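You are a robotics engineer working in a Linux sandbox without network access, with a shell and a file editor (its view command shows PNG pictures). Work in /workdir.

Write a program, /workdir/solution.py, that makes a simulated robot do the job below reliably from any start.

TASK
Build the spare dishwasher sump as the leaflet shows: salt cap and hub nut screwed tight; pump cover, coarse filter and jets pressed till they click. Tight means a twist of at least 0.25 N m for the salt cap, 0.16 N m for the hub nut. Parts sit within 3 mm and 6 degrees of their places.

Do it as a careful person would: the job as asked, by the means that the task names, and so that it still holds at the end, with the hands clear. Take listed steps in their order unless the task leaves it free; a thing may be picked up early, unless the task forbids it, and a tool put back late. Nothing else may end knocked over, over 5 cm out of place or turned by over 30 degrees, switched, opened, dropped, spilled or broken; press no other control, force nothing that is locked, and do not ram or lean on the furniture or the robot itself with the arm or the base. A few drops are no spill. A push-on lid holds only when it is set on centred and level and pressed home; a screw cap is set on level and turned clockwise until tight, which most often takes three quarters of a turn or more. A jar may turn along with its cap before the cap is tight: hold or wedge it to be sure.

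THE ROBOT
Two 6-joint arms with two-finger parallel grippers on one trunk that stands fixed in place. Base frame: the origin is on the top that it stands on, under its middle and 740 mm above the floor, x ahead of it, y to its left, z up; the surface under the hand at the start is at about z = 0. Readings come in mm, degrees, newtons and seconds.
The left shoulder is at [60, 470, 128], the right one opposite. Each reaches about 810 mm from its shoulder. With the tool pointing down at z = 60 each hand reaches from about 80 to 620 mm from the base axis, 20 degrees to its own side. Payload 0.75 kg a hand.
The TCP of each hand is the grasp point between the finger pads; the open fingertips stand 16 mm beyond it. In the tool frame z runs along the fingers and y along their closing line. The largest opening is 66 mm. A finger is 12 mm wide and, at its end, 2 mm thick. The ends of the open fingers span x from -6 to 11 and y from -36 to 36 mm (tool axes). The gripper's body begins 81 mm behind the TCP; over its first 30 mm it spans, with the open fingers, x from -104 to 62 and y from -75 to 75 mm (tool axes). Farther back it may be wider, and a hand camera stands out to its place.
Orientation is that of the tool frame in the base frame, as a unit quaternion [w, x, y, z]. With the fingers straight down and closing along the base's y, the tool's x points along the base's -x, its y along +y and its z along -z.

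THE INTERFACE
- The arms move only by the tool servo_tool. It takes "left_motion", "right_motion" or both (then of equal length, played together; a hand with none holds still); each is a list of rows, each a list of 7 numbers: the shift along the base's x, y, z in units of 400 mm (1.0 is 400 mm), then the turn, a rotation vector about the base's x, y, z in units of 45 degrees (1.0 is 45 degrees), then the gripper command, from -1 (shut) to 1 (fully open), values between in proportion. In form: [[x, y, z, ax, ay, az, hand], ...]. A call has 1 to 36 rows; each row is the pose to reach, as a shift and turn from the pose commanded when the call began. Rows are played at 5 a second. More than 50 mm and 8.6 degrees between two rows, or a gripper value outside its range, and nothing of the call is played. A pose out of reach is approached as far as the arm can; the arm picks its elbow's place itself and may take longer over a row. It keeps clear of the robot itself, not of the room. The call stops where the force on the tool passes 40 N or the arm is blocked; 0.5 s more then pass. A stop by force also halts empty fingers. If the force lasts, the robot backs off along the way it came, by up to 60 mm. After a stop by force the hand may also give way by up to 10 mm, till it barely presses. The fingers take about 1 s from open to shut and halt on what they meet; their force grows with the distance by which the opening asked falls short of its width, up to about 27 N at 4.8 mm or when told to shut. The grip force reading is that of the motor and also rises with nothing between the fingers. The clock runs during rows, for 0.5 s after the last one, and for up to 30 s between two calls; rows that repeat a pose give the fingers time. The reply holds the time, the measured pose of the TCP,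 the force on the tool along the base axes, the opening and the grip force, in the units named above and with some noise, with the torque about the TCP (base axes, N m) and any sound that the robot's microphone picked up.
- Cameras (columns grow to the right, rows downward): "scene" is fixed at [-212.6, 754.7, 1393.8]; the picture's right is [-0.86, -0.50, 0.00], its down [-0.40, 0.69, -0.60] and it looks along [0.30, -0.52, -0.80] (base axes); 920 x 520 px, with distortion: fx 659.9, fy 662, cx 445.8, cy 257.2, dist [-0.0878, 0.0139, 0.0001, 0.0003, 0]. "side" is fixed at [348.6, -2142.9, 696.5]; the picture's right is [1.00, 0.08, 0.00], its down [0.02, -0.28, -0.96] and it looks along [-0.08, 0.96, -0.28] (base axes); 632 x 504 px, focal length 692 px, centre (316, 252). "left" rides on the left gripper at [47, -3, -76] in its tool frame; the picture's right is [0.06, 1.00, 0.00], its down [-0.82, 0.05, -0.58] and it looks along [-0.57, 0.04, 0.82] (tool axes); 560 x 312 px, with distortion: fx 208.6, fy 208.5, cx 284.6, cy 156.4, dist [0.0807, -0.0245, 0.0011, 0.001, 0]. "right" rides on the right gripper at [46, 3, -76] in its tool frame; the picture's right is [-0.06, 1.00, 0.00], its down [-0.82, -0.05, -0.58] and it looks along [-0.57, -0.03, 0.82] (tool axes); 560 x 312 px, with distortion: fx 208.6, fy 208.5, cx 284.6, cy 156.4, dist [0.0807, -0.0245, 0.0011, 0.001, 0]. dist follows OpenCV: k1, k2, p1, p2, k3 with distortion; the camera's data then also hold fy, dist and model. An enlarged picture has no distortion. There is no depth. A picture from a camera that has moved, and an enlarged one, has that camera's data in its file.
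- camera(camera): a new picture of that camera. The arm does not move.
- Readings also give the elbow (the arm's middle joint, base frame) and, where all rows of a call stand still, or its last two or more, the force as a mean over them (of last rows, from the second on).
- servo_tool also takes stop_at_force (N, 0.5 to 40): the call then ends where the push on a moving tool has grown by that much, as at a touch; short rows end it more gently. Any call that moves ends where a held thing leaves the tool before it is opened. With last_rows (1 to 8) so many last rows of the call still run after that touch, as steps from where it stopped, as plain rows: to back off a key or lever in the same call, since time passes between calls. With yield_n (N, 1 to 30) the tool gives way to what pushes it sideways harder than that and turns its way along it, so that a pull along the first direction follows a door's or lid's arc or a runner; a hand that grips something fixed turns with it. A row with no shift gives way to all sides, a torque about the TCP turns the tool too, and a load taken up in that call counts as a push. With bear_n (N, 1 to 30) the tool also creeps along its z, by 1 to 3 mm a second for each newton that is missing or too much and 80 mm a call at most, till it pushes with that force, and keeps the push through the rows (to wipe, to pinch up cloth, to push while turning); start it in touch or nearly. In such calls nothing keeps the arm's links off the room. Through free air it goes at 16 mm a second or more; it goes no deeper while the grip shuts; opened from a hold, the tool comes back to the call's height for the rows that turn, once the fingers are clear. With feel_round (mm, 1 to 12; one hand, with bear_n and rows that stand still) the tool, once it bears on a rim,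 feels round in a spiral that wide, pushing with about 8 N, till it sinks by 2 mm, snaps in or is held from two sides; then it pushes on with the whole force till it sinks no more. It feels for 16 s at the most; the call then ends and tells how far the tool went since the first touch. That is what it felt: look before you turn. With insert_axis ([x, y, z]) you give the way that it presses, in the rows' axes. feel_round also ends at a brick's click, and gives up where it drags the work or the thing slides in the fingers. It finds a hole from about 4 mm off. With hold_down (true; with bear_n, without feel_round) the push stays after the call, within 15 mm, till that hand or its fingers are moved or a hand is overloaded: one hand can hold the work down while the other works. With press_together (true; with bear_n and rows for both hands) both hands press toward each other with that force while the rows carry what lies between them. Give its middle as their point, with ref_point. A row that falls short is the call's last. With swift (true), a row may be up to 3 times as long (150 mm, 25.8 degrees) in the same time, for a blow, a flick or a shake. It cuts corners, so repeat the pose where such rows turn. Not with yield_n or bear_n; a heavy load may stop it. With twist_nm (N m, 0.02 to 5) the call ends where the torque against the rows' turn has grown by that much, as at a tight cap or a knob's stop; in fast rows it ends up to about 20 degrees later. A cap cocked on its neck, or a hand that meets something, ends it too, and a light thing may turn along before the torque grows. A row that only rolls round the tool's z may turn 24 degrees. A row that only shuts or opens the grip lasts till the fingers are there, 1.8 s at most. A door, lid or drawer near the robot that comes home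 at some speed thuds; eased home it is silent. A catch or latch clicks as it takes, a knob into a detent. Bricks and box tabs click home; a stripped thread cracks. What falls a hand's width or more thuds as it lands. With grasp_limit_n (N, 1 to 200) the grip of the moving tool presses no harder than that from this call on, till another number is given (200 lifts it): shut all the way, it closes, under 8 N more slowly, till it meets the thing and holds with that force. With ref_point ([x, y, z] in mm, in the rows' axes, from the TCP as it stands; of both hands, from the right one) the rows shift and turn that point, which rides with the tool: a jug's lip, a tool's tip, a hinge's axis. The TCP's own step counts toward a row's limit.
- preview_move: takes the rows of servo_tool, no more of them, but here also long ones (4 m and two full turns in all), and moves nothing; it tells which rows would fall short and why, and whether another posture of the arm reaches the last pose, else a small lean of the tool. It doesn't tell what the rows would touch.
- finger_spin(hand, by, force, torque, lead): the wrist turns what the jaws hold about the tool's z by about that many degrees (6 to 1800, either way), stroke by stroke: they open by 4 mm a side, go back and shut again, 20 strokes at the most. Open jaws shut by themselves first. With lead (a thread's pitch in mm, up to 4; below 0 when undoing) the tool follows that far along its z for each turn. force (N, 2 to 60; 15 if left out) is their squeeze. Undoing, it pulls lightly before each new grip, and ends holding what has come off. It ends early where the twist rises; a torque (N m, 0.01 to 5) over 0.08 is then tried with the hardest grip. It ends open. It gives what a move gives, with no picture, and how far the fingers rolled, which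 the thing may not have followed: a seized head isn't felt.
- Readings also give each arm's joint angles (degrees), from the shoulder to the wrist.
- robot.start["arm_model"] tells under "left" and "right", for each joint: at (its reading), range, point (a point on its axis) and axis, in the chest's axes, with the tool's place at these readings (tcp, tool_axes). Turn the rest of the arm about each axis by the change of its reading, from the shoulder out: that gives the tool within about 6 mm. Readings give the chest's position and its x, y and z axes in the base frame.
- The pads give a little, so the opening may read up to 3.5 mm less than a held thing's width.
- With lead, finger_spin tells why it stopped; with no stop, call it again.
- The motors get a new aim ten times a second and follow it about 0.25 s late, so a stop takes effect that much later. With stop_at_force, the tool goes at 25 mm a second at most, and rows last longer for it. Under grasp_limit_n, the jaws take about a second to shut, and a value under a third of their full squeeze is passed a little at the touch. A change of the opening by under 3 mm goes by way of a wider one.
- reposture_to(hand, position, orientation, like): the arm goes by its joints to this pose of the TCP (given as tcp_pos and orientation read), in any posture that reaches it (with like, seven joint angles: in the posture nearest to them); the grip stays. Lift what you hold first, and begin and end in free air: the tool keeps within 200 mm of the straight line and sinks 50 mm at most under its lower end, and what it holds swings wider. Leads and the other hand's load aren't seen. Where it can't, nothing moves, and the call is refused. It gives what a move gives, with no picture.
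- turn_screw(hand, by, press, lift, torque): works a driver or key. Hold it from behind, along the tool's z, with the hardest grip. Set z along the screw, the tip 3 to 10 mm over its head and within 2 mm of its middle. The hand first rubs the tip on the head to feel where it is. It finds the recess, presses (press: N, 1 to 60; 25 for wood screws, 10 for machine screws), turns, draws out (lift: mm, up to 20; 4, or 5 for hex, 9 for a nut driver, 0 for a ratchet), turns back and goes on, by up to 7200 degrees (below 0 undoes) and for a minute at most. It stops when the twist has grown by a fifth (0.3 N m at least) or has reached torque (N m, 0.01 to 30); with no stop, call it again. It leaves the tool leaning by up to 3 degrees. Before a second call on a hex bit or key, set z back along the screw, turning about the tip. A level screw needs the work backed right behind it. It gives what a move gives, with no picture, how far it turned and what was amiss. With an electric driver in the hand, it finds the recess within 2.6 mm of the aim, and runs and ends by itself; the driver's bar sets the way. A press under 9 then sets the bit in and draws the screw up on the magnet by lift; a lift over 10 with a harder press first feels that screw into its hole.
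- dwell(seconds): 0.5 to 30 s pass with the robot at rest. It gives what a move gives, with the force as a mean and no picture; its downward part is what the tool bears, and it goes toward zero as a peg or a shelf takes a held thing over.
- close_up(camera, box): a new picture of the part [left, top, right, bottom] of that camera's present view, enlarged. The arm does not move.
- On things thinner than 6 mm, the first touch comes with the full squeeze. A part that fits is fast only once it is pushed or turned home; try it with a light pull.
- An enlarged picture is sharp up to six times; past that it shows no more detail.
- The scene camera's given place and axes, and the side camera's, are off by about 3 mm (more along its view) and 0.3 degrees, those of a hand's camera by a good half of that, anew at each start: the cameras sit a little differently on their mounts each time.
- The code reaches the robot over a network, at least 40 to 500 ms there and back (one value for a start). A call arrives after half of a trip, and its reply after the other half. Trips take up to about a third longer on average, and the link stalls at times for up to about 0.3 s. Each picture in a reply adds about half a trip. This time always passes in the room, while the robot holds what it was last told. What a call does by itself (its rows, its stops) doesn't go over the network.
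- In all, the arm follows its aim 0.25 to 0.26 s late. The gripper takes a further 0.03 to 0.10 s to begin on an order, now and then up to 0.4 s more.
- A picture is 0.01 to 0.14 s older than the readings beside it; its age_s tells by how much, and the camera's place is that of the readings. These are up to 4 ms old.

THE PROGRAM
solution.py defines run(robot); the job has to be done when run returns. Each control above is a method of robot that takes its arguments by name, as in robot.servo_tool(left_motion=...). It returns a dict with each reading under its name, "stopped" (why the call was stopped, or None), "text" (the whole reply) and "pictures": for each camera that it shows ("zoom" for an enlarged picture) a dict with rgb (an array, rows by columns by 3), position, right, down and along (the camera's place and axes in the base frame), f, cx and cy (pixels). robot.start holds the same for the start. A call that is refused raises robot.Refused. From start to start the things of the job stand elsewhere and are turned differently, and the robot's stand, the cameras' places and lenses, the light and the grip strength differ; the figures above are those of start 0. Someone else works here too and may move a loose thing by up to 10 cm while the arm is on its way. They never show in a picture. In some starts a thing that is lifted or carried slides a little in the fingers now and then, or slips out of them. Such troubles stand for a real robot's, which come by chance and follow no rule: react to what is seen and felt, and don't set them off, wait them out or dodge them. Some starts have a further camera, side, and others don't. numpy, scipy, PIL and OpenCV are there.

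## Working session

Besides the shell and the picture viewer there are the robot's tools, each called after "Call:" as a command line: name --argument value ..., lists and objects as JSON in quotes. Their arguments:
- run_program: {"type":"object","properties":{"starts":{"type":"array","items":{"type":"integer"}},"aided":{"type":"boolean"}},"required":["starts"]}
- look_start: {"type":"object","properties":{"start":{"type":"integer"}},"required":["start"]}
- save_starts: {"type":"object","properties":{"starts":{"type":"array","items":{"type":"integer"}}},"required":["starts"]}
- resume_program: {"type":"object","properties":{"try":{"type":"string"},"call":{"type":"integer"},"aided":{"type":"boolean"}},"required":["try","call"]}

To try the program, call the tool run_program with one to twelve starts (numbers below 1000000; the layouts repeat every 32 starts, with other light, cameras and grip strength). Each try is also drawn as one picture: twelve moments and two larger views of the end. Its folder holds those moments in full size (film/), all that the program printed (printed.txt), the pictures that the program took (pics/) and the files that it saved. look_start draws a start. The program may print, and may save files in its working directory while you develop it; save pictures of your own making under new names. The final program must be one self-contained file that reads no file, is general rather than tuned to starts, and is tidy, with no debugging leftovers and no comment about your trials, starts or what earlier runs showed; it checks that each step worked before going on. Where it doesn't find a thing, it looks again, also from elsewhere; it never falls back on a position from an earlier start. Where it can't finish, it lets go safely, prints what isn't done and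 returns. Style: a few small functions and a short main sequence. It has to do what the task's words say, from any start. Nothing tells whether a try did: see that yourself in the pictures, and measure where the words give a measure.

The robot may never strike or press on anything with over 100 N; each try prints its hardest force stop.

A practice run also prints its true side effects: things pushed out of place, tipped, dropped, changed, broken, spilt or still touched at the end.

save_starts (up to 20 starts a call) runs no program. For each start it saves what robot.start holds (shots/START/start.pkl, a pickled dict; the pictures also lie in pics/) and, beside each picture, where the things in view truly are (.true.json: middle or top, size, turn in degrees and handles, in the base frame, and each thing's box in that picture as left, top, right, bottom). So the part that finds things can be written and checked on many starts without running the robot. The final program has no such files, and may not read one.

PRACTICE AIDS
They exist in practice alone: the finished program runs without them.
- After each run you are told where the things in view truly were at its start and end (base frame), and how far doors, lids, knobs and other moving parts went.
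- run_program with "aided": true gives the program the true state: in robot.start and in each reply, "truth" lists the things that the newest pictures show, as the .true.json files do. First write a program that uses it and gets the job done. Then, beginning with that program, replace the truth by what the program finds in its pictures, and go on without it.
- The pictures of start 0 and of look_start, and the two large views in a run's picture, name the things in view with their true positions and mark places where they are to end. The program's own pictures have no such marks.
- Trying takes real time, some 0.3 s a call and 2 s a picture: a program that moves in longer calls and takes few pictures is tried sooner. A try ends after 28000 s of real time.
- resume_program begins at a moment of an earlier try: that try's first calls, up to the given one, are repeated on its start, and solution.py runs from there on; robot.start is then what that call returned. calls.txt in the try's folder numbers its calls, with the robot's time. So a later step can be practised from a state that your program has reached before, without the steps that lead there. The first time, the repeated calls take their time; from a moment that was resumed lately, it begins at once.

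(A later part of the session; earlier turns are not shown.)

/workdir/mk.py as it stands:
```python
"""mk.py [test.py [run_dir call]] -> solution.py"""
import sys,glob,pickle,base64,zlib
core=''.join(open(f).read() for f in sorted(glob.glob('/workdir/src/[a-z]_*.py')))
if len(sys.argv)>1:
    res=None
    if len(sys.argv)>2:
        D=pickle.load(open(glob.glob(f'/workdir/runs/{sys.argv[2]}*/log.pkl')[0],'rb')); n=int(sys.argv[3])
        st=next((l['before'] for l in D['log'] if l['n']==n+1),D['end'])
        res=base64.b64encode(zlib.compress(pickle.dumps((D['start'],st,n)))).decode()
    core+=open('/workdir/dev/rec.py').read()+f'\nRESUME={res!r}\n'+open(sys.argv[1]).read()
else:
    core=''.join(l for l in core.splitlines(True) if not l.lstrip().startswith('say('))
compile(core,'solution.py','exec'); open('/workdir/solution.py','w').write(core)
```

```bash
cd /workdir && cp tmp/final_b.py solution.py && python3 mk.py && cp solution.py tmp/final_c.py && cp tmp/final_b.py solution.py && diff tmp/final_b.py tmp/final_c.py; awk 'length>130' tmp/final_c.py; cat dev/fall.py
```

```text
45a46,49
> def upright(place):
>     return place[2, 2] > 0.5
> 
> 
284c288,289
<     Its colour shows on the circle face (radius, height). Of its holds, the first is the usual one.
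---
>     Its colour shows on the circle face (radius, height). Of its holds, the first is the usual one. A tall part has a
>     side: its pose when it has fallen over.
287,288c292,293
<     def __init__(self, name, shape, colour=None, face=(1, 0), *holds, twist=0, place=None):
<         self.name, self.shape, self.colour, self.twist = name, shape, colour, twist
---
>     def __init__(self, name, shape, colour=None, face=(1, 0), *holds, twist=0, side=None, place=None):
>         self.name, self.shape, self.colour, self.twist, self.side = name, shape, colour, twist, side
319,320c324,327
<         Thing("fine filter", Shape((22.3, 26, 3, 50), (0, 26, 0, 3.6)), WHITE, (24, 49), (52, 36)),
<         Thing("coarse filter", Shape((0, 21.5, 0, 46), (16, 26, 46, 49), (16, 20, 49, 64)), DARK, (18, 60), (40, 55)),
---
>         Thing("fine filter", Shape((22.3, 26, 3, 50), (0, 26, 0, 3.6)), WHITE, (24, 49), (52, 36),
>               side=pose(-25, 0, 26, ry=90)),
>         Thing("coarse filter", Shape((0, 21.5, 0, 46), (16, 26, 46, 49), (16, 20, 49, 64)), DARK, (18, 60), (40, 55),
>               side=pose(-32, 0, 21.4, ry=84.4)),
626a634,653
>     def search_fallen(self, thing, view):
>         """The places near where a tall part was lost at which the view shows it on its side, with their fit."""
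>         if thing.side is None or thing.last is None:
>             return []
>         spots, camera = np.mgrid[-150:151:4, -150:151:4, 0:1].reshape(3, -1).T + thing.last, inv(view.pose)
>         table, guesses = np.median(view.read(view.rgb, view.project(carry(camera, spots))), 0), []
>         score = view.scorer(1.6 * view.focal[0] / norm(view.pose[:3, 3] - thing.last) + 0.3)
>         for yaw in range(0, 360, 10):
>             places = np.tile(pose(rz=yaw) @ thing.side, (len(spots), 1, 1))
>             places[:, :3, 3] += spots
>             places = places[coloured(thing, view, camera @ places, table) > 0.6]
>             for _ in range(2 if len(places) else 0):
>                 outline = thing.shape.outline((inv(places[0]) @ view.pose)[:3, 3])
>                 places = best_places(score, outline, camera, places, 200)
>             guesses += [(score(outline, camera @ place), place) for place in places[:1]]
>         guesses = [place for _, place in sorted(guesses, key=lambda guess: -guess[0])[:6]]
>         fits = [self.measure(thing, view, place, (2.5, 2.5, 0, 0, 0, 4), pose(*place[:3, 3])) for place in guesses]
>         return [(quality - 0.1, place) for place, quality in fits
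>                 if all(clearance(thing.shape, place, other) > -4 for other in self.others(*self.arms) if other.fitted)]
> 
631c658,659
<                      for thing in kinds for view in views for quality, place in self.search(thing, view)]
---
>                      for thing in kinds for view in views
>                      for quality, place in self.search(thing, view) + self.search_fallen(thing, view)]
674c702
<     """How far the hand at that pose, its fingers and what they hold lie from each thing near by."""
---
>     """How far the hand at that pose lies from the table, and it, its fingers and their load from each thing near by."""
677,678c705,706
<     return np.array([99] + [clearance(shape, place, other) for shape, place in movers
<                             for other in bench.others(*bench.arms, *load, *without)])
---
>     others = bench.others(*bench.arms, *load, *without)
>     return np.r_[carry(tool, HAND.cloud)[:, 2].min(), [clearance(*mover, other) for mover in movers for other in others]]
839c867
<     turned = [place @ pose(rz=yaw) for yaw in range(0, 360, 15 if part.round else 180)]
---
>     turned = [place @ pose(rz=yaw) for yaw in range(0, 360, 15 if part.round and upright(place) else 180)]
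852c880
<     for lean in 0, 12, -12, 24, -24:
---
>     for lean in (0, 12, -12, 24, -24) if upright(part.pose) else (45, -45, 57, -57, 33, -33):
877c905
<     """Measures a standing part from the hand, and returns how far it is from where it was thought to be."""
---
>     """Measures a part from the hand, and returns how far it is from where it was thought to be."""
880c908,909
<     place, quality = bench.measure(part, view, before, (*shifts, 0, 0, 0 if part.round else 2))
---
>     turn = 5 if not upright(before) else 0 if part.round else 2
>     place, quality = bench.measure(part, view, before, (*shifts, 0, 0, turn), pose(*before[:3, 3]))
892c921,922
<     tool, over = grasp(part, lean), part.shape.high[2] - part.hold.height
---
>     tool = grasp(part, lean)
>     over = part.shape.high[2] - part.hold.height if upright(part.pose) else part.shape.high[0]
946a977,986
> def stand_up(bench, part):
>     """Stands a fallen part up: the tool leans one way to grip it, and the other way to set it down."""
>     _, arm, lean = plan(bench, part, pose(*RELAY), 30)
>     if arm is None:
>         raise Trouble(f"no hand can reach the fallen {part.name}")
>     pick(bench, arm, part, lean)
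>     lift(arm, 45)
>     set_down(bench, arm, part)
> 
> 
956a997,998
>         if not upright(part.pose):
>             stand_up(bench, part)
1025,1026c1067,1069
<     aside = -18 * over[:2, 0] if step.carrier is bench.spray else (0, 0)    # a jet would hide its peg
<     travel(bench, arm, pose(*aside) @ over)
---
>     aside = pose(*-18 * over[:2, 0]) @ over         # a jet would hide its peg
>     peek = step.carrier is bench.spray and awkwardness(bench, arm, aside, 0, arm.gap) < np.inf
>     travel(bench, arm, aside if peek else over)
1028c1071
<     if any(aside):
---
>     if peek:
import sys; sys.path.insert(0,'/workdir/dev')
from lib import *
def say(*a): print(*a)
R=Run('035_start2023'); b=R.bench(269); part=b.named('coarse filter')[0]; lose(part); print(part.last)
for a in b.arms: a.joints=a.joints_for(a.rest)
F=sorted(glob.glob('/workdir/runs/033_start2023/pics/*_zoom.png'),key=lambda f:int(f.split('/')[-1].split('_')[0]))
f=[f for f in F if int(f.split('/')[-1].split('_')[0])>=298][0]; print(f)
p=json.load(open(f[:-3]+'json')); p['rgb']=cv2.imread(f)[...,::-1]; v=View(p); print(v.pose[:3,3])
t0=time.time(); print([(round(q,2),p[:3,3]) for q,p in b.search(part,v)]); out=b.search_fallen(part,v); print(time.time()-t0,len(out))
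q,T=max(out,key=lambda o:o[0]); print(q,T)
cv2.imwrite('/workdir/tmp/a.png',overlay(v,[(part.shape.outline((inv(T)@v.pose)[:3,3]),inv(v.pose)@T)],k=1.5))
part.put(T); t0=time.time(); c,a,lean=plan(b,part,pose(*RELAY),30); print(c,a and a.name,lean,time.time()-t0)
for lean in 45,-45,57,-57,33,-33:
    for a in b.arms: print(lean,a.name,best_turn(b,a,part,part.pose,grasp(part,lean),60)[0],seat_cost(b,a,part,pose(*RELAY),grasp(part,lean),30))
```

```bash
cd /workdir && cat src/d_look.py && cat dev/lib.py
```

```text
# ---------------------------------------------------------------- finding and measuring things

class Bench:
    """The robot and all that it knows of the things in front of it."""

    def __init__(self, robot):
        self.robot, self.scene = robot, Camera(robot, "scene")
        self.arms = [Arm(robot, "right", (290, -425, 270)), Arm(robot, "left", (305, 615, 255))]
        self.things = kit() + keep_out()
        self.base, self.spray = self.things[:2]

    def named(self, name):
        return [thing for thing in self.things if thing.name == name]

    def others(self, *without):
        return [other for other in self.things + self.arms if other not in without and other.pose is not None]

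    def visible(self, thing, place, view, eye):
        """The edges of the thing, at that place, that nothing hides in a view from the eye."""
        rows = thing.shape.outline((inv(place) @ eye)[:3, 3])
        rows = rows[view.shows(view.project(carry(inv(eye) @ place, rows[:, :3])))]
        for other in self.others(thing, *self.named("zone")):
            frame = inv(other.pose) @ (view.pose @ inv(eye) if other in self.arms else np.eye(4))
            margin = -0.7 if other is thing.carrier else 1.5
            rows = rows[~other.shape.hides(carry(frame @ place, rows[:, :3]), (frame @ eye)[:3, 3], margin)]
        return rows

    def measure(self, thing, view, guess, spread, frame=None):
        """The thing's pose near the guess, and how well it fits.

        The spread is that of shifts and turns in the given frame, or in the thing's own.
        """
        frame = guess if frame is None else frame
        spread, rest = np.diag(spread)[:, np.array(spread) > 0], inv(frame) @ guess
        seen = inv(view.pose) @ frame
        z, _, quality = fit(view, lambda z: self.visible(thing, frame @ pose(*spread @ z) @ rest, view, view.pose),
                            lambda z: seen @ pose(*spread @ z) @ rest, spread.shape[1])
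        return frame @ pose(*spread @ z) @ rest, quality

    def calibrate(self, arm, view, slide=0.0):
        """Corrects the arm's readings by the base in its newest view, and the base's pose if it may have slid that far."""
        def base_at(z):
            return self.base.pose @ pose(*z[:2] * slide, rz=z[2] * slide / 3)

        z = arm.learn(view, lambda error, z: self.visible(self.base, base_at(z), view, arm.eye(error)),
                      lambda error, z: inv(arm.eye(error)) @ base_at(z), 3)
        if z is not None:
            self.base.put(base_at(z))
        return z is not None

    def search(self, thing, view):
        """The places where the view shows things like this one, with their fit. A lost part may also stand on the base."""
        spots = np.mgrid[30:660:3, -520:400:3, 0:1].reshape(3, -1).T.astype(float)
        if self.base.pose is not None and thing is not self.base:
            spots[(abs(carry(inv(self.base.pose), spots)) < self.base.shape.high).all(1), 2] = 40
            spots = spots[spots[:, 2] == 0] if thing.last is None else spots
        places = np.tile(np.eye(4), (len(spots), 1, 1))
        places[:, :3, 3] = spots
        camera = inv(view.pose)
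        middles = view.project(carry(camera, spots))
        places, middles = places[view.shows(middles)], middles[view.shows(middles)]
        if not len(places):
            return []
        table = np.median(view.read(view.rgb, middles), 0)
        places = places[coloured(thing, view, camera @ places, table) > 0.5]
        if not len(places):
            return []
        eye = view.pose[:3, 3] - places[:, :3, 3].mean(0)
        outline, score = thing.shape.outline(eye), view.scorer(1.3 * view.focal[0] / norm(eye) + 0.3)
        core = outline if thing.round else outline[norm(outline[:, :2], axis=1) < 23]
        places = best_places(score, core, camera, places, 300)
        if not thing.round:
            outline = thing.shape.outline(np.array([0, 0, 1e4]))
            turned = (places[:, None] @ np.array([pose(rz=yaw) for yaw in range(0, 360, 3)])).reshape(-1, 4, 4)
            places = best_places(score, outline[::len(outline) // 150 + 1], camera, turned, 300)
        solids = [other for other in self.others(thing, *self.arms)
                  if other.fitted and not (other.carrier and thing is self.base)]
        for other in solids:
            places = places[other.shape.gap(carry(inv(other.pose), places[:, :3, 3] + [0, 0, 5])) > 0]
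        found = []
        for _ in range(3 + len(self.named(thing.name))):
            if len(places):
                place, quality = self.measure(thing, view, places[0], (2.5, 2.5, 0, 0, 0, 0 if thing.round else 2))
                free = all(clearance(thing.shape, place, other) > -4 for other in solids)
                if free and quality > 0.35 and coloured(thing, view, camera @ place, table) > 0.5:
                    found.append((quality - place[2, 3] / 400, place))
                places = places[norm(places[:, :3, 3] - place[:3, 3], axis=1) > 6 + thing.shape.high[0]]
        return sorted(found, key=lambda sighting: -sighting[0])

    def search_fallen(self, thing, view):
        """The places near where a tall part was lost at which the view shows it on its side, with their fit."""
        if thing.side is None or thing.last is None:
            return []
        spots, camera = np.mgrid[-150:151:4, -150:151:4, 0:1].reshape(3, -1).T + thing.last, inv(view.pose)
        table, guesses = np.median(view.read(view.rgb, view.project(carry(camera, spots))), 0), []
        score = view.scorer(1.6 * view.focal[0] / norm(view.pose[:3, 3] - thing.last) + 0.3)
        for yaw in range(0, 360, 10):
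            places = np.tile(pose(rz=yaw) @ thing.side, (len(spots), 1, 1))
            places[:, :3, 3] += spots
            places = places[coloured(thing, view, camera @ places, table) > 0.6]
            for _ in range(2 if len(places) else 0):
                outline = thing.shape.outline((inv(places[0]) @ view.pose)[:3, 3])
                places = best_places(score, outline, camera, places, 200)
            guesses += [(score(outline, camera @ place), place) for place in places[:1]]
        guesses = [place for _, place in sorted(guesses, key=lambda guess: -guess[0])[:6]]
        fits = [self.measure(thing, view, place, (2.5, 2.5, 0, 0, 0, 4), pose(*place[:3, 3])) for place in guesses]
        say('fallen', thing.name, [(place[:2, 3].round().tolist(), place[:2, 2].round(2).tolist(), round(float(q), 2)) for place, q in fits])
        return [(quality - 0.1, place) for place, quality in fits
                if all(clearance(thing.shape, place, other) > -4 for other in self.others(*self.arms) if other.fitted)]

    def survey(self, views):
        """Notes where the missing parts seem to lie: the clearest sightings first, and one part at each place."""
        kinds = {thing.name: thing for thing in self.things if thing.pose is None}.values()
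        sightings = [(quality - 0.15 * sum(norm((place - miss)[:3, 3]) < 8 for miss in thing.misses), place, thing.name)
                     for thing in kinds for view in views
                     for quality, place in self.search(thing, view) + self.search_fallen(thing, view)]
        for quality, place, name in sorted(sightings, key=lambda sighting: -sighting[0]):
            for thing in [thing for thing in self.named(name) if thing.pose is None][:1]:
                rivals = [other for other in self.others(*self.arms) if not other.fitted and overlap(thing, place, other)]
                if quality > max([0.42] + [9 if other.name == name else other.sureness + 0.05 for other in rivals]):
                    for other in rivals:
                        other.put(None)
                    thing.put(place)
                    thing.sureness = quality


def clearance(shape, place, other):
    """About how far a shape at that place lies from another thing."""
    relative = inv(other.pose) @ place
    rough = other.shape.gap(carry(relative, (shape.low + shape.high)[None] / 2))[0] - norm(shape.high - shape.low) / 2
    if rough > 28:
        return rough
    return min(other.shape.gap(carry(relative, shape.cloud)).min(), shape.gap(carry(inv(relative), other.shape.cloud)).min())


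def overlap(thing, place, other):
    """Whether a thing at that place would stand in another."""
    return (norm((place - other.pose)[:2, 3]) < max(thing.shape.high[0], other.shape.high[0])
            or clearance(thing.shape, place, other) < -2)


def coloured(thing, view, poses, table):
    """The share of the thing's face, at these poses in the camera's frame, that has its colour."""
    hsv = cv2.cvtColor(view.rgb / np.float32(table + 1), cv2.COLOR_RGB2HSV)
    hsv[..., 0] = (hsv[..., 0] + 60) % 360 - 60
    low, high = np.transpose(thing.colour)
    return view.read(((hsv >= low) & (hsv <= high)).all(2), view.project(carry(poses, thing.face))).mean(-1)


def best_places(score, outline, camera, places, count):
    """So many of the places, those where the outline scores best."""
    scores = [score(outline, camera @ chunk) for chunk in np.array_split(places, len(places) // 1000 + 1)]
    return places[np.argsort(-np.concatenate(scores))[:count]]
import sys,glob,pickle,json,time
sys.path.insert(0,'/workdir/dev')
for f in sorted(glob.glob('/workdir/src/[a-y]_*.py')): exec(compile(open(f).read(),f,'exec'))
np.set_printoptions(suppress=True,linewidth=200,precision=2)
def reading_pose(r,side):
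    T=pose(*r[side+'_tcp_pos']); T[:3,:3]=Rotation.from_quat(np.roll(r[side+'_orientation'],-1)).as_matrix(); return T
def truth(s): return json.load(open(f'/workdir/shots/{s%32}/pics/000_scene.true.json'))['things']
def base_truth(s):
    t=truth(s)[0]; return pose(*t['centre'][:2],0,0,0,t['yaw']+90)@pose(1,0,0)
def overlay(view,items,k=2,crop=None):
    im=cv2.resize(np.clip(view.rgb[...,::-1],0,255).astype(np.uint8),None,fx=k,fy=k,interpolation=cv2.INTER_CUBIC)
    for o,T in items:
        for p in (view.trace(o,T)[0]+.5+.5j)*k:
            if abs(p)<1e4: cv2.circle(im,(int(p.real*16),int(p.imag*16)),14,(255,0,255),-1,cv2.LINE_AA,4)
    return im
def sheet(ims,fn,cols=3):
    h,w=max(i.shape[0] for i in ims),max(i.shape[1] for i in ims)
    ims=[cv2.copyMakeBorder(i,0,h-i.shape[0],0,w-i.shape[1],0) for i in ims]; ims+=[ims[0]*0]*(-len(ims)%cols)
    cv2.imwrite(fn,np.vstack([np.hstack(ims[i:i+cols]) for i in range(0,len(ims),cols)]))
class Run:
    """a logged run: pic(n) -> picture dict, bench(n) -> Bench in the state before call n"""
    def __init__(s,prefix):
        s.dir=sorted(glob.glob(f'/workdir/runs/{prefix}*'))[0]; s.D=pickle.load(open(s.dir+'/log.pkl','rb')); s.log={l['n']:l for l in s.D['log']}
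        F=sorted((f for f in glob.glob(s.dir+'/pics/*.png') if not f.split('/')[-1].startswith('000_')),key=lambda f:int(f.split('/')[-1].split('_')[0]))
        N=[l['n'] for l in s.D['log'] if l['name'] in('camera','close_up')]
        s.files=dict(zip(N[::-1],F[::-1]))
    def pic(s,n):
        p=json.load(open(s.files[n][:-3]+'json')); p['rgb']=cv2.imread(s.files[n])[...,::-1]; return p
    def bench(s,n):
        st={**s.D['start'],'pictures':{k:{**p,'rgb':np.zeros(p['rgb'],np.uint8)} for k,p in s.D['start']['pictures'].items()}}
        b=Bench(type('R',(),dict(start=st))); S=s.log[n]['before'] if n in s.log else s.D['end']
        for a,d in zip(b.arms,S['arms']): a.__dict__.update(d)
        for t,(l,c,f) in zip(b.things,S['things']): t.local,t.carrier,t.fitted=l,None if c is None else (b.things+b.arms)[c-len(S['things'])-2 if c>=len(S['things']) else c],f
        return b
    def view(s,n,after=False):
        b=s.bench(n+after); v=View(s.pic(n)); a=next((a for a in b.arms if a.name==s.log[n]['kw']['camera']),None)
        if a: a.joints=a.linkage.solve(v.pose@inv(a.mount),a.joints); v.pose=a.eye()
        return b,a,v
def say(*a): print(*a)
```

```bash
cd /workdir && cat src/f_hand.py src/y_steps.py
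```

```text
# ---------------------------------------------------------------- picking a part up

def box(part, place, margin=8):
    """The corners of a box round the part at that place."""
    low, high = part.shape.low - margin, part.shape.high + margin
    return carry(place, np.array(prism(rectangle(low[0], high[0], low[1], high[1]), 0, high[2] - margin)))


def grasp(part, lean=0):
    """The tool's pose in the frame of the gripped part. A part that is screwed on lies on the tool's axis."""
    _, height, along, turn = part.hold
    return pose(0, along, height + 6, rz=turn) @ pose(ry=180 + lean) @ pose(0 if part.twist else -2.8, 0, -10)


def best_turn(bench, arm, part, place, tool, rise):
    """The cost and the part's pose for the handiest way round that the tool can stand at the part."""
    turned = [place @ pose(rz=yaw) for yaw in range(0, 360, 15 if part.round and upright(place) else 180)]
    costs = [awkwardness(bench, arm, p @ tool, rise, min(part.hold.width + 14, 66), [part]) for p in turned]
    return min(costs), turned[int(np.argmin(costs))]


def seat_cost(bench, arm, part, seat, tool, rise):
    """The cost of bringing the part to a seat. A part that is screwed on must also be in reach with the tool upright."""
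    return max(best_turn(bench, arm, part, seat, way, rise)[0] for way in ([tool, grasp(part)] if part.twist else [tool]))


def plan(bench, part, seat, rise):
    """The cost, the arm and the lean for taking the part to a seat in one go."""
    options = []
    for lean in (0, 12, -12, 24, -24) if upright(part.pose) else (45, -45, 57, -57, 33, -33):
        for arm in bench.arms:
            cost = best_turn(bench, arm, part, part.pose, grasp(part, lean), 60)[0] + abs(lean) / (1 if part.twist else 3)
            if cost < np.inf:
                options.append((cost + seat_cost(bench, arm, part, seat, grasp(part, lean), rise), arm, lean))
        if options and min(option[0] for option in options) < 18 + abs(lean):
            break
    return min(options, key=lambda option: option[0], default=(np.inf, None, 0))


def holds(arm, part):
    """Whether the fingers are shut on something as wide as the part."""
    return arm.opening == 0 and abs(arm.gap - part.hold.width + 1.3) < 2.5


def grip_part(arm, part):
    """Shuts the fingers on the part, which then rides on the hand."""
    arm.grip(0, grasp_limit_n=200)
    if not holds(arm, part):
        raise Trouble(f"the {part.name} is not in the fingers")
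    part.put(part.pose, arm)
    part.local[1, 3] -= (part.local @ pose(0, part.hold.along))[1, 3]


def sight(bench, arm, part, least):
    """Measures a part from the hand, and returns how far it is from where it was thought to be."""
    view, before = arm.shoot(box(part, part.pose, 16)), part.pose
    shifts = (1, 1, 0.5 if part.fitted else 4) if part.carrier else (4, 4, 0.5)
    turn = 5 if not upright(before) else 0 if part.round else 2
    place, quality = bench.measure(part, view, before, (*shifts, 0, 0, turn), pose(*before[:3, 3]))
    say('look%d' % (least * 100), part.name, between(part.pose, place), round(quality, 2))
    if quality > least:
        part.put(place if part.carrier else raised(place, (before - place)[2, 3]), part.carrier)
    elif not part.fitted:
        part.misses.append(before)
        lose(part)
        raise Trouble(f"the {part.name} is not where it was")
    return norm((part.pose - before)[:2, 3])


def pick(bench, arm, part, lean):
    """Comes down on the part and grips it. It is watched all the way, as someone may move it."""
    tool = grasp(part, lean)
    over = part.shape.high[2] - part.hold.height if upright(part.pose) else part.shape.high[0]
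    part.put(best_turn(bench, arm, part, part.pose, tool, 60)[1], part.carrier)
    park(bench, *(other for other in bench.arms if other is not arm))
    arm.failures.append(part.pose @ tool)
    arm.grip(66)
    travel(bench, arm, raised(part.pose @ tool, 55))
    if part.carrier:
        bench.calibrate(arm, arm.shoot(), 1.5)
    sight(bench, arm, part, 0.43)
    arm.grip(part.hold.width + 14)
    arm.go(raised(part.pose @ tool, over + 15))
    if sight(bench, arm, part, 0.36) > 5:
        raise Trouble(f"the {part.name} has moved")
    lower(arm, part.pose @ tool, over - 4)
    if sight(bench, arm, part, 0.33) > 3 or (arm.pose - part.pose @ tool)[2, 3] > 3:
        raise Trouble(f"the fingers did not get round the {part.name}")
    grip_part(arm, part)
    arm.failures.pop()


def lose(part):
    """Forgets the part's place; the search for it will begin there."""
    part.last = part.pose[:3, 3] * [1, 1, 0]
    part.put(None)


def let_go(arm):
    """Eases off without pulling, opens the fingers and draws them up."""
    for _ in range(10):
        if arm.push > 7:
            arm.go(raised(arm.pose, 2))
    arm.grip(arm.gap + 10)
    lift(arm, 50, 10)


def set_down(bench, arm, part):
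    """Stands the held part on a free spot of the table, as near as can be to where both hands reach."""
    def drawback(spot):
        room = min(30, *(clearance(part.shape, spot, other) for other in bench.others(part, *bench.arms)))
        return norm(spot[:3, 3] - RELAY) / 8 - 2 * room

    spots = sorted((pose(x, y) for x in range(115, 400, 20) for y in range(-300, 301, 20)), key=drawback)[:16]
    options = [best_turn(bench, arm, part, spot, inv(part.local), 30) for spot in spots]
    spot = min(options, key=lambda option: option[0] + drawback(option[1]))[1]
    arm.failures.append(spot @ inv(part.local))
    travel(bench, arm, raised(spot @ inv(part.local), 25))
    check_hold(bench, arm, part, arm.shoot(box(part, part.pose)))
    lower(arm, raised(spot @ inv(part.local), -10), 22)
    say('down', part.name, spot[:2, 3], between(spot, part.pose), [round(float(option[0])) for option in options])
    if part.pose[2, 3] > 10:
        raise Trouble(f"the {part.name} does not get down to the table")
    arm.failures.pop()
    part.put(pose(*(part.pose - spot)[:2, 3]) @ spot)
    let_go(arm)


def stand_up(bench, part):
    """Stands a fallen part up: the tool leans one way to grip it, and the other way to set it down."""
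    _, arm, lean = plan(bench, part, pose(*RELAY), 30)
    say('STAND', part.name, _, arm and arm.name, lean)
    if arm is None:
        raise Trouble(f"no hand can reach the fallen {part.name}")
    pick(bench, arm, part, lean)
    lift(arm, 45)
    set_down(bench, arm, part)


def fetch(bench, step):
    """Returns an arm that holds the part and can take it to its seat. If need be, the other arm passes it on."""
    part = step.part
    for _ in range(3):
        if part.carrier in bench.arms:
            if seat_cost(bench, part.carrier, part, step.seat, inv(part.local), step.rise) < 200:
                return part.carrier
            set_down(bench, part.carrier, part)
        if part.pose is None:
            find(bench, part)
        if not upright(part.pose):
            stand_up(bench, part)
        for hold in part.holds:
            part.hold = hold
            cost, arm, lean = plan(bench, part, step.seat, step.rise)
            if cost > 80 and (relay := plan(bench, part, pose(*RELAY), 30))[0] + 70 < cost:
                cost, arm, lean = relay
            if cost < 80:
                break
        if cost == np.inf:
            break
        say('PLAN', part.name, round(cost, 1), arm.name, lean)
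        pick(bench, arm, part, lean)
        lift(arm, 35)
    raise Trouble(f"no hand can take the {part.name} to its seat")


# ---------------------------------------------------------------- fitting a part

def check_hold(bench, arm, part, view):
    """Measures how the part lies in the fingers, where it may have slid."""
    if not holds(arm, part):
        raise Trouble(f"the {part.name} has slipped out")
    place, quality = bench.measure(part, view, part.pose, (1.5, 0.4, 1, 0.4, 1, 0.4), arm.pose)
    for _ in range(3):
        farther, better = bench.measure(part, view, place, (4, 0.5, 4, 0.5, 6, 1), arm.pose)
        if better < quality + 0.07:
            break
        place, quality = farther, better
    say('hold', part.name, arm.gap, between(part.local, inv(arm.pose) @ place), round(quality, 2), _)
    part.put(place, arm)


def check_spray_arm(bench, view, turn):
    """Measures the spray arm on its spindle, where it may have turned that far. Returns whether it was seen."""
    place, quality = bench.measure(bench.spray, view, bench.spray.pose, (0.5, 0.5, 0.5, 0.2, 0.2, turn))
    say('spray', between(bench.base.pose, place), round(quality, 2))
    if quality > 0.35:
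        bench.spray.put(place, bench.base)
    return quality > 0.35


def find_spray_arm(bench):
    """Finds from the scene camera how far the spray arm has swung round."""
    spray = bench.spray
    park(bench, *bench.arms)
    view = bench.scene.shoot(box(spray, spray.pose, 100))
    fits = [bench.measure(spray, view, spray.pose @ pose(rz=yaw), (4, 4, 0, 0, 0, 4)) for yaw in range(-90, 90, 10)]
    place = max(fits, key=lambda found: found[1])[0]
    say('swung', between(spray.pose, place), [round(float(f[1]), 2) for f in fits])
    spray.put(spray.pose @ pose(rz=between(spray.pose, place)[5]), bench.base)


def look_at_seat(bench, arm, step):
    """Brings the hand's readings, the base, the spray arm and the held part up to date."""
    part, view = step.part, arm.shoot()
    if not bench.calibrate(arm, view, 1.5) and not bench.calibrate(arm, view, 6):
        find_base(bench)
        raise Trouble("the base was not where it had been")
    if step.carrier is bench.spray:
        check_spray_arm(bench, view, 3)
    view = arm.shoot(np.vstack([box(part, part.pose), box(part, raised(step.seat, step.lead))]))
    if step.carrier is bench.spray:
        check_spray_arm(bench, view, 0.5)
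    else:
        bench.calibrate(arm, view, 0.3)
    check_hold(bench, arm, part, view)


def line_up(bench, arm, step):
    """Brings the held part over its seat and lets it down by sight. Returns the tool's pose that it was aimed at."""
    part = step.part
    turn = inv(step.seat) @ best_turn(bench, arm, part, step.seat, inv(part.local), step.rise)[1]
    over = raised(step.seat @ turn @ inv(part.local), step.rise)
    aside = pose(*-18 * over[:2, 0]) @ over         # a jet would hide its peg
    peek = step.carrier is bench.spray and awkwardness(bench, arm, aside, 0, arm.gap) < np.inf
    travel(bench, arm, aside if peek else over)
    look_at_seat(bench, arm, step)
    if peek:
        arm.go(raised(step.seat @ turn @ inv(part.local), step.rise - 3))
    below = raised(step.seat @ turn @ inv(part.local), -15)
    lower(arm, below, step.lead + 12.5)
    return below


def insert(bench, arm, step):
    """Lets the held part into its seat until it sits, or has clicked.

    A part that lands on the seat's rim is felt in. A wide one would tilt in the fingers then, so it is first aimed anew.
    """
    def entered():
        return (part.pose - step.seat)[2, 3] < step.lead - max(2.5, step.lead / 5)

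    def home():
        return "snap" in arm.heard if step.clicks else entered() if part.twist else (part.pose - step.seat)[2, 3] < 2.5

    part, below = step.part, line_up(bench, arm, step)
    for _ in range(2):
        if part.hold.width > 45 and not entered():
            say('REAIM', part.name, between(step.seat, part.pose)[:3], arm.push)
            lift(arm, 45, 10)
            below = line_up(bench, arm, step)
    if not home() and not entered():
        say('RIM', part.name, between(step.seat, part.pose)[:3], arm.push)
        arm.play([arm.joints] * 2, bear_n=8, feel_round=4)
        say('felt', between(step.seat, part.pose)[:3], arm.push)
    if not home() and entered():
        say('HARDER', part.name, between(step.seat, part.pose)[:3], arm.push)
        lower(arm, below, 99, force=16 if step.clicks else 10)
    say('seated', part.name, between(step.seat, part.pose)[:3], round(arm.push, 1), arm.heard)
    if not home() or not holds(arm, part):
        raise Trouble(f"the {part.name} did not go home")


def roll(arm, angle, shift=(0, 0, 0), rows=1, **options):
    """Turns the tool clockwise about its own axis, in at least that many rows, and shifts it meanwhile."""
    shares = np.linspace(0, 1, max(rows, int(angle / 7) + 1) + 1)[1:]
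    arm.play([arm.joints_for(pose(*share * np.array(shift)) @ arm.pose @ pose(rz=share * angle)) for share in shares], **options)
    say('roll', round(angle, 1), round(arm.joints[5], 1), round(arm.twist, 3), arm.force, arm.pose[:3, 3], arm.gap, arm.heard)


def regrip(bench, arm, step):
    """Lets go of a part on its thread, turns the hand back and grips the part again, right on its axis."""
    part = step.part
    part.put(raised(step.seat, (part.pose - step.seat)[2, 3]), bench.base)
    arm.grip(part.hold.width + 12)
    turn = between(part.pose, arm.tool(np.r_[arm.joints[:5], -155]) @ inv(grasp(part)))[5]
    arm.go(part.pose @ pose(rz=turn) @ grasp(part))
    view = arm.shoot()
    bench.calibrate(arm, view, 1.5)
    place, _ = bench.measure(part, view, part.pose, (0.4, 0.4, 2, 0.3, 0.3, 0))
    part.put(raised(step.seat, max(0, (place - step.seat)[2, 3])) @ pose(rz=turn), bench.base)
    for _ in range(5):
        if norm(between(arm.pose, part.pose @ grasp(part)) * [1, 1, 0.25, 0.5, 0.5, 0.1]) > 0.7:
            arm.go(part.pose @ grasp(part))
    say('regrip', between(part.pose @ grasp(part), arm.pose), 'height', round((place - step.seat)[2, 3], 1))
    grip_part(arm, part)


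def screw(bench, arm, step):
    """Turns the part clockwise until it withstands well over its twist.

    The long strokes are made with a light grip, which slips before the thread is harmed, and draw the base back to where
    it stood, as it slides easily. The last degrees are made one by one.
    """
    part, anchor, degrees, twists = step.part, step.seat, 0, []
    for _ in range(70):
        if arm.joints[5] > (160 if degrees else 135) or norm(part.local[:2, 3]) > 2 or norm(part.local[:2, 2]) > 0.05:
            regrip(bench, arm, step)
        if degrees:
            roll(arm, 1, grasp_limit_n=200)
            twists.append(arm.twist - part.twist)
            degrees -= arm.twist < 0.7 * part.twist
            if twists[-1] > 0.4 * part.twist + 0.08 or len(twists) > 15 and np.median(twists[-10:]) > 0.08:
                return
        else:
            angle, back = min(160, 158 - arm.joints[5]), np.clip((anchor - arm.pose)[:2, 3] / 2, -2, 2)
            roll(arm, angle, (*back, -angle / 144 - (arm.push < 2)), grasp_limit_n=10, twist_nm=0.13)
            degrees = 12 if arm.reply["stopped"] or arm.twist > 0.16 else 0
        if "crack" in arm.heard:
            break
    raise Trouble(f"the {part.name} does not get tight")


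def confirm(bench, arm, step):
    """Checks by sight that the part sits in its seat."""
    part, view = step.part, arm.shoot()
    bench.calibrate(arm, view, 1.5)
    if step.carrier is bench.spray:
        check_spray_arm(bench, view, 2)
    view = arm.shoot(box(part, part.pose))
    place, quality = bench.measure(part, view, part.pose, (0.7, 0.7, 3, 2, 2, 0 if part.round else 2))
    miss = between(part.pose, place)
    say('check', part.name, miss, round(quality, 2), arm.heard, 'base', between(np.eye(4), bench.base.pose)[[0, 1, 5]])
    if quality < 0.35 or miss[2] > 3.5 or norm(miss[3:5]) > 6 or "pop" in arm.heard:
        part.put(raised(part.pose, max(0, miss[2])), step.carrier)
        raise Trouble(f"the {part.name} does not sit right")


def straighten(bench, step):
    """Turns the spray arm back along the base, if it has swung round."""
    def swing():
        return (between(step.seat, spray.pose)[5] + 90) % 180 - 90

    arm, spray = bench.arms[0], step.part
    spray.hold = spray.holds[0]
    for _ in range(3):
        park(bench, bench.arms[1])
        travel(bench, arm, raised(best_turn(bench, arm, spray, spray.pose, grasp(spray), 60)[1] @ grasp(spray), 70))
        view = arm.shoot()
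        bench.calibrate(arm, view, 1.5)
        if not check_spray_arm(bench, view, 5):
            raise Trouble("the spray arm is not where it was")
        if abs(swing()) < 2:
            return
        pick(bench, arm, spray, 0)
        try:
            for _ in range(2):
                roll(arm, swing(), rows=15)
        finally:
            spray.put(spray.pose, bench.base)
            let_go(arm)
    raise Trouble("the spray arm does not lie along the base")


# ---------------------------------------------------------------- the job

class Step:
    """A part's seat on its carrier. On its way down the part first meets its guide lead mm above it."""

    def __init__(self, part, carrier, place, lead, clicks=False):
        self.part, self.carrier, self.place, self.lead, self.clicks = part, carrier, pose(*place), lead, clicks
        self.rise = lead + 22 if any(place[:2]) else 154 - place[2]

    @property
    def seat(self):
        return self.carrier.pose @ self.place


def leaflet(bench):
    """The steps in their order."""
    steps = [Step(bench.named(name)[0], bench.base, *rest) for name, *rest in (
        ("pump impeller", (*PUMP, 10), 18), ("pump cover", (*PUMP, 32), 8, True), ("fine filter", (*FILTER, 10), 30),
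        ("flat sieve", (*FILTER, 40), 20), ("coarse filter", (*FILTER, 14), 46, True), ("salt seal", (*NECK, 40), 22),
        ("salt cap", (*NECK, 48), 14), ("thrust ring", (0, 0, 82), 37), ("spray arm", (0, 0, 91), 28),
        ("hub washer", (0, 0, 108), 11), ("hub nut", (0, 0, 118), 14))]
    orange, blue = bench.named("orange jet"), bench.named("blue jet")
    return steps + [Step(jet, bench.spray, (0, y, 16), 8, True) for jet, y in zip([orange[0], *blue, orange[1]], PEGS)]


def prepare(bench, _):
    """Finds the base and the parts, and the errors of both arms."""
    bench.survey(find_base(bench))
    for arm in reversed(bench.arms):
        tune(bench, arm)
        park(bench, arm)
    for zone in bench.named("zone"):
        zone.put(pose(*np.mean([arm.error[:2] for arm in bench.arms], 0)))
    for part in bench.things:
        if part.pose is None:
            say('MISSING', part.name)
            with contextlib.suppress(Trouble):
                find(bench, part)


def install(bench, step):
    """Fits one part and checks it."""
    part = step.part
    if part.twist and part.carrier is bench.base:
        arm = bench.arms[0]
        pick(bench, arm, part, 0)
    else:
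        arm = fetch(bench, step)
        insert(bench, arm, step)
    try:
        if part.twist:
            screw(bench, arm, step)
    finally:
        part.put(step.seat @ pose(rz=0 if part.round else 180 * round(between(step.seat, part.pose)[5] / 180)), step.carrier)
        let_go(arm)
    confirm(bench, arm, step)
    part.fitted = True


def recover(bench, step, afresh):
    """After a mishap, takes the hands up. A part that is still held is kept, or stood on the table to be gripped afresh.

    One that slipped out right over its seat is first looked for there.
    """
    part = step.part
    for arm in bench.arms:
        if part.carrier is arm and not holds(arm, part):
            over_seat = norm((part.pose - step.seat)[:2, 3]) < 8
            lose(part)
            if over_seat:
                part.put(raised(step.seat, 3), step.carrier)
        if part.carrier is not arm and arm.opening == 0:
            arm.grip(max(arm.gap, part.hold.width) + 12)
        if arm.pose[2, 3] < 200:
            lift(arm, 45, 10)
        if part.carrier is arm and afresh:
            set_down(bench, arm, part)
    if afresh and bench.spray.fitted:
        find_spray_arm(bench)


def persist(bench, action, step):
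    """Does a step, with new attempts after mishaps. If all of them fail, the part is let go."""
    for attempt in range(10):
        try:
            if attempt:
                recover(bench, step, afresh=attempt % 2 == 0)
            return action(bench, step)
        except (Trouble, bench.robot.Refused) as trouble:
            print(f"Trying again: {trouble}.")
            say('TROUBLE', trouble)
    for _ in range(3):
        with contextlib.suppress(Trouble, bench.robot.Refused):
            recover(bench, step, afresh=step.part.carrier in bench.arms)
    raise Trouble(f"the {step.part.name} could not be put in its place")


def withdraw(bench):
    """Takes the hands clear of the work."""
    for arm in 2 * bench.arms:
        with contextlib.suppress(Trouble, bench.robot.Refused):
            park(bench, arm)


def run(robot):
    """Builds the sump."""
    bench = Bench(robot)
    steps = leaflet(bench)
    try:
        persist(bench, prepare, steps[0])
        for step in steps:
            persist(bench, install, step)
        persist(bench, straighten, next(step for step in steps if step.part is bench.spray))
    except (Trouble, robot.Refused) as trouble:
        left = [step.part.name for step in steps if not step.part.fitted]
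        print(f"Stopped: {trouble}. Not fitted: {', '.join(left) or 'nothing'}.")
        say('GAVE UP', trouble)
    withdraw(bench)
```

```bash
cd /workdir && cat src/a_vision.py | sed -n 1,250p; ls runs | tail -30
```

```text
"""Builds the spare dishwasher sump as its leaflet shows. Lengths are in mm, angles in degrees.

Things are found and measured by fitting their outlines to the pictures. The base serves as the landmark by which
the arms' readings are corrected. The job itself is at the end of the file.
"""
import contextlib
import functools
import itertools
import typing

import cv2
import numpy as np
from numpy.linalg import inv, norm
from scipy.spatial import ConvexHull
from scipy.spatial.transform import Rotation


class Trouble(Exception):
    """A step that could not be done."""


# ---------------------------------------------------------------- poses and shapes

def pose(x=0, y=0, z=0, rx=0, ry=0, rz=0):
    """The 4 x 4 pose of a shift and a rotation vector."""
    matrix = np.eye(4)
    matrix[:3, :3] = cv2.Rodrigues(np.radians([rx, ry, rz]))[0]
    matrix[:3, 3] = x, y, z
    return matrix


def between(a, b):
    """The shift and the rotation vector that take pose a to pose b."""
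    return np.r_[b[:3, 3] - a[:3, 3], Rotation.from_matrix(b[:3, :3] @ a[:3, :3].T).as_rotvec(degrees=True)]


def carry(poses, points):
    """The points as moved by one pose, or by each of several."""
    return points @ np.swapaxes(poses[..., :3, :3], -1, -2) + poses[..., None, :3, 3]


def raised(place, height):
    return pose(0, 0, height) @ place


def upright(place):
    return place[2, 2] > 0.5


def downward(point, yaw, lean=0):
    """A tool pose with the fingers down; a lean tips them toward the side of the hand's camera."""
    return pose(*point, 0, 0, yaw) @ pose(ry=180 + lean)


def line(start, end, sign=0, count=12):
    """Edge samples as rows of point, direction and sign (1: darker to the left, -1: lighter, 0: either)."""
    start, end = np.array(start, float), np.array(end, float)
    points = np.linspace(start, end, 2 * count + 1)[1::2]
    return np.c_[points, np.tile((end - start) / norm(end - start), (count, 1)), np.full(count, sign)]


def circle(x, y, z, radius, sign=0):
    """Edge samples round a level circle."""
    count = int(16 + 1.5 * radius)
    way = np.exp(2j * np.pi * np.arange(count) / count)
    return np.c_[x + radius * way.real, y + radius * way.imag, np.full(count, z),
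                 -way.imag, way.real, np.zeros(count), np.full(count, sign)]


def border(corners, z, sign=0, count=12):
    """Edge samples round a level polygon."""
    return np.vstack([line((*a, z), (*b, z), sign, count) for a, b in zip(corners, corners[1:] + corners[:1])])


def rectangle(x0, x1, y0, y1):
    return [(x1, y0), (x1, y1), (x0, y1), (x0, y0)]


def prism(corners, z0, z1):
    return [(x, y, z) for x, y in corners for z in (z0, z1)]


def around(point, deep, wide=None):
    """The corners of a patch of the table round a point."""
    return np.array(prism(rectangle(-deep, deep, -(wide or deep), wide or deep), 0, 30)) + point


class Shape:
    """Upright rings (bore, radius, bottom, top, x, y) and convex blocks, less holes (x, y, radius)."""

    def __init__(self, *rings, blocks=(), holes=(), edges=None):
        self.rings = [(*ring, 0, 0)[:6] for ring in rings]
        self.blocks = [np.unique(ConvexHull(block).equations.round(5), axis=0) for block in blocks]
        self.holes, self.edges = holes, edges
        corners = [p for block in blocks for p in block]
        corners += [(x + s * r, y + s * r, z) for _, r, *zs, x, y in self.rings for s in (-1, 1) for z in zs]
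        self.low, self.high = np.min(corners, 0), np.max(corners, 0)
        self.cloud = np.vstack([np.linspace(a, b, 9) for block in blocks for a, b in itertools.combinations(block, 2)]
                               + [circle(x, y, z, r)[::2, :3] for _, r, *zs, x, y in self.rings for z in zs])

    def gap(self, points):
        """About how far the points lie outside the shape (negative: inside)."""
        gaps = [(points @ planes[:, :3].T + planes[:, 3]).max(-1) for planes in self.blocks]
        for bore, radius, bottom, top, x, y in self.rings:
            out, z = np.hypot(points[..., 0] - x, points[..., 1] - y), points[..., 2]
            gaps.append(np.max([(bore or -radius) - out, out - radius, bottom - z, z - top], 0))
        return np.max([np.min(gaps, 0), *(r - np.hypot(points[..., 0] - x, points[..., 1] - y) for x, y, r in self.holes)], 0)

    def hides(self, points, eye, margin):
        """Which of the points lie behind the shape, seen from the eye."""
        way = (eye - points) / norm(eye - points, axis=1)[:, None]
        ends = (np.array([self.low - 2, self.high + 2])[:, None] - points) / (way + 1e-9)
        enter = np.maximum(ends.min(0).max(1), 0)
        leave = np.minimum(ends.max(0).min(1), norm(eye - points, axis=1) - 35)
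        hit = leave > enter
        along = enter[hit, None] + (leave - enter)[hit, None] * np.linspace(0.05, 1, 50) ** 2
        hit[hit] = (self.gap(points[hit, None] + along[..., None] * way[hit, None]) < margin).any(1)
        return hit

    def outline(self, eye):
        """The edge samples that can be seen from the eye."""
        rows = [self.edges(eye)] if self.edges else []
        for bore, radius, bottom, top, x, y in self.rings:
            rows += [circle(x, y, z, r) for r in (bore, radius) if r for z in (bottom, top - (0.6 if r == bore else 0.3))]
            sight = complex(eye[0] - x, eye[1] - y)
            for side in (1, -1) if abs(sight) > radius and top - bottom > 4 else ():
                rim = complex(x, y) + radius * np.exp(1j * (np.angle(sight) + side * np.arccos(radius / abs(sight))))
                rows.append(line((rim.real, rim.imag, bottom), (rim.real, rim.imag, top), 0, int(top - bottom) // 3))
        rows = np.vstack(rows)
        return rows[~self.hides(rows[:, :3] + [0, 0, 0.7], eye, -0.05)]


# ---------------------------------------------------------------- pictures

class View:
    """One picture with its camera. Pixels are complex numbers: column + 1j * row."""

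    def __init__(self, picture):
        self.pose = np.eye(4)
        self.pose[:3] = np.c_[picture["right"], picture["down"], picture["along"], picture["position"]]
        self.focal = picture["f"], picture.get("fy", picture["f"])
        self.centre = complex(picture["cx"] - 0.5, picture["cy"] - 0.5)
        self.lens = picture.get("dist", np.zeros(5))
        self.rgb = cv2.GaussianBlur(picture["rgb"].astype(np.float32), (0, 0), 0.7)

    def project(self, points):
        """The pixels of points that are given in the camera's frame."""
        k1, k2, p1, p2 = self.lens[:4]
        x, y = np.moveaxis(points[..., :2] / np.maximum(points[..., 2:], 1e-3), -1, 0)
        r = np.minimum(x * x + y * y, 3)
        gain = 1 + k1 * r + k2 * r * r + 2 * p1 * y + 2 * p2 * x
        return self.focal[0] * (x * gain + p2 * r) + 1j * self.focal[1] * (y * gain + p1 * r) + self.centre

    def shows(self, pixels):
        height, width = self.rgb.shape[:2]
        return (abs(pixels.real - width / 2) < width / 2 - 4) & (abs(pixels.imag - height / 2) < height / 2 - 4)

    def read(self, image, pixels):
        rows, columns = (np.clip(np.rint(p), 0, n - 1).astype(int) for p, n in zip((pixels.imag, pixels.real), image.shape))
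        return image[rows, columns]

    def trace(self, outline, poses):
        """The pixels of edge samples, and the unit normals there."""
        pixels = self.project(carry(poses, outline[:, :3]))
        step = self.project(carry(poses, outline[:, :3] + 0.1 * outline[:, 3:6])) - pixels
        return pixels, 1j * step / (abs(step) + 1e-12)

    def scorer(self, blur):
        """A function that rates, from -1 to 1, how well the picture's edges run along an outline at given poses."""
        dy, dx = np.gradient(cv2.GaussianBlur(self.rgb, (0, 0), blur), axis=(0, 1))
        slope, stripe, faint = (dx + 1j * dy).mean(2), ((dx + 1j * dy) ** 2).mean(2), 3 / blur
        slope, stripe = slope / (abs(slope) + faint), stripe / (abs(stripe) + faint ** 2)

        def score(outline, poses):
            pixels, normals = self.trace(outline, poses)
            sign = outline[:, 6]
            match = np.where(sign, sign * self.read(slope, pixels) / (normals + 1e-9),
                             self.read(stripe, pixels) * normals.conj() ** 2)
            return (match.real * self.shows(pixels)).mean(-1)
        return score

    def edges_near(self, pixels, normals, signs, reach):
        """How far along each normal the clearest edge lies, and whether there is one."""
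        steps = np.arange(-np.ceil(reach) - 1, np.ceil(reach) + 1.1, 0.5)
        probes = (pixels[:, None] + normals[:, None] * steps).astype(np.complex64)
        colours = cv2.remap(self.rgb, probes.real.copy(), probes.imag.copy(), cv2.INTER_LINEAR, None, cv2.BORDER_REPLICATE)
        change, steps = colours[:, 2:] - colours[:, :-2], steps[1:-1]
        strength = np.where(signs[:, None], signs[:, None] * change.mean(2), norm(change, axis=2) / 3 ** 0.5)
        best = np.clip((strength * np.exp(-(steps / reach) ** 2)).argmax(1), 1, len(steps) - 2)
        before, peak, after = (strength[np.arange(len(best)), best + k] for k in (-1, 0, 1))
        offset = steps[best] + 0.25 * np.clip((before - after) / (before - 2 * peak + after - 1e-9), -2, 2)
        return offset, np.clip(peak / 4 - 0.4, 0, 1) * (peak >= np.maximum(before, after) - 0.3) * self.shows(pixels)


def fit(view, outline_at, place, size):
    """Fits a shape to a picture.

    place(z) is the shape's pose in the camera's frame, where the unknowns z are normal with unit spread;
    outline_at(z) gives its visible edges. Returns z, the root of its covariance, and how well it fits (up to 1).
    """
    random = np.random.default_rng(0)
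    z, outline = np.zeros(size), outline_at(np.zeros(size))
    scale = view.focal[0] / norm(place(z)[:3, 3])
    blur, slack = np.clip(0.7 * scale, 1.5, 5), max(1.5, 0.4 * scale)
    if len(outline) < 12:
        return z, np.eye(size), 0
    score = view.scorer(blur)
    tries = np.vstack([z, random.normal(size=(500, size)) * random.uniform(0.2, 1.4, (500, 1))])
    for width in 0.4, 0.25, 0.15, 0.1, 0.06, 0:
        scores = score(outline, np.array([place(t) for t in tries])) - 0.002 * (tries ** 2).sum(1)
        best = tries[np.argsort(-scores)[:12]]
        tries = np.vstack([best, best.repeat(15, 0) + width * random.normal(size=(180, size))])
    z = best[0]
    for reach in np.array([3.5, 2.5, 1.5, 1, 1]) * slack:
        outline = outline_at(z)
        if len(outline) < 12:
            return z, np.eye(size), 0
        pixels, normals = view.trace(outline, place(z))
        offset, found = view.edges_near(pixels, normals, outline[:, 6], reach)
        moved = view.project(carry(np.array([place(t) for t in z + 1e-3 * np.eye(size)]), outline[:, :3]))
        slopes = ((moved - pixels) * normals.conj()).real / 1e-3
        step = np.zeros(size)
        for _ in range(5):
            weight = found / (1 + ((offset - step @ slopes) / (0.4 * reach)) ** 2) / (0.5 * slack) ** 2
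            spread = inv(np.eye(size) + (slopes * weight) @ slopes.T)
            step = spread @ ((slopes * weight) @ offset - z)
        z = z + step
    return z, np.linalg.cholesky(spread), view.scorer(0.6 * slack)(outline, place(z))


class Camera:
    """A camera of the robot. Its views carry the best known pose."""

    def __init__(self, robot, name):
        self.robot, self.name, self.whole = robot, name, View(robot.start["pictures"][name])

    def eye(self):
        return self.whole.pose

    def shoot(self, points=None):
        """A new picture: the whole one, or the part that holds the given points, enlarged."""
        if points is None:
            return View(self.robot.camera(camera=self.name)["pictures"][self.name])
        pixels = self.whole.project(carry(inv(self.eye()), points))
        size = np.array(self.whole.rgb.shape[1::-1])
        corners = np.clip(np.c_[pixels.real, pixels.imag], 0, size)
        half = size * np.clip((np.ptp(corners, axis=0) / size).max(), 1 / 6, 0.95) / 2
        middle = np.clip((corners.min(0) + corners.max(0)) / 2, half, size - half)
        box = np.r_[middle - half, middle + half].tolist()
        return View(self.robot.close_up(camera=self.name, box=box)["pictures"]["zoom"])
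033_start2016
033_start2017
033_start2018
033_start2019
033_start2020
033_start2021
033_start2022
033_start2023
035_start2023
036_start2022
037_start1042
037_start2022
038_start2022
039_start2022
040_start2022
041_start2022
042_start2023
043_start2024
043_start2025
043_start2026
043_start2027
043_start2028
043_start2029
043_start2030
043_start2031
043_start2032
043_start2033
045_start2026
046_start2023
047_start2023
```

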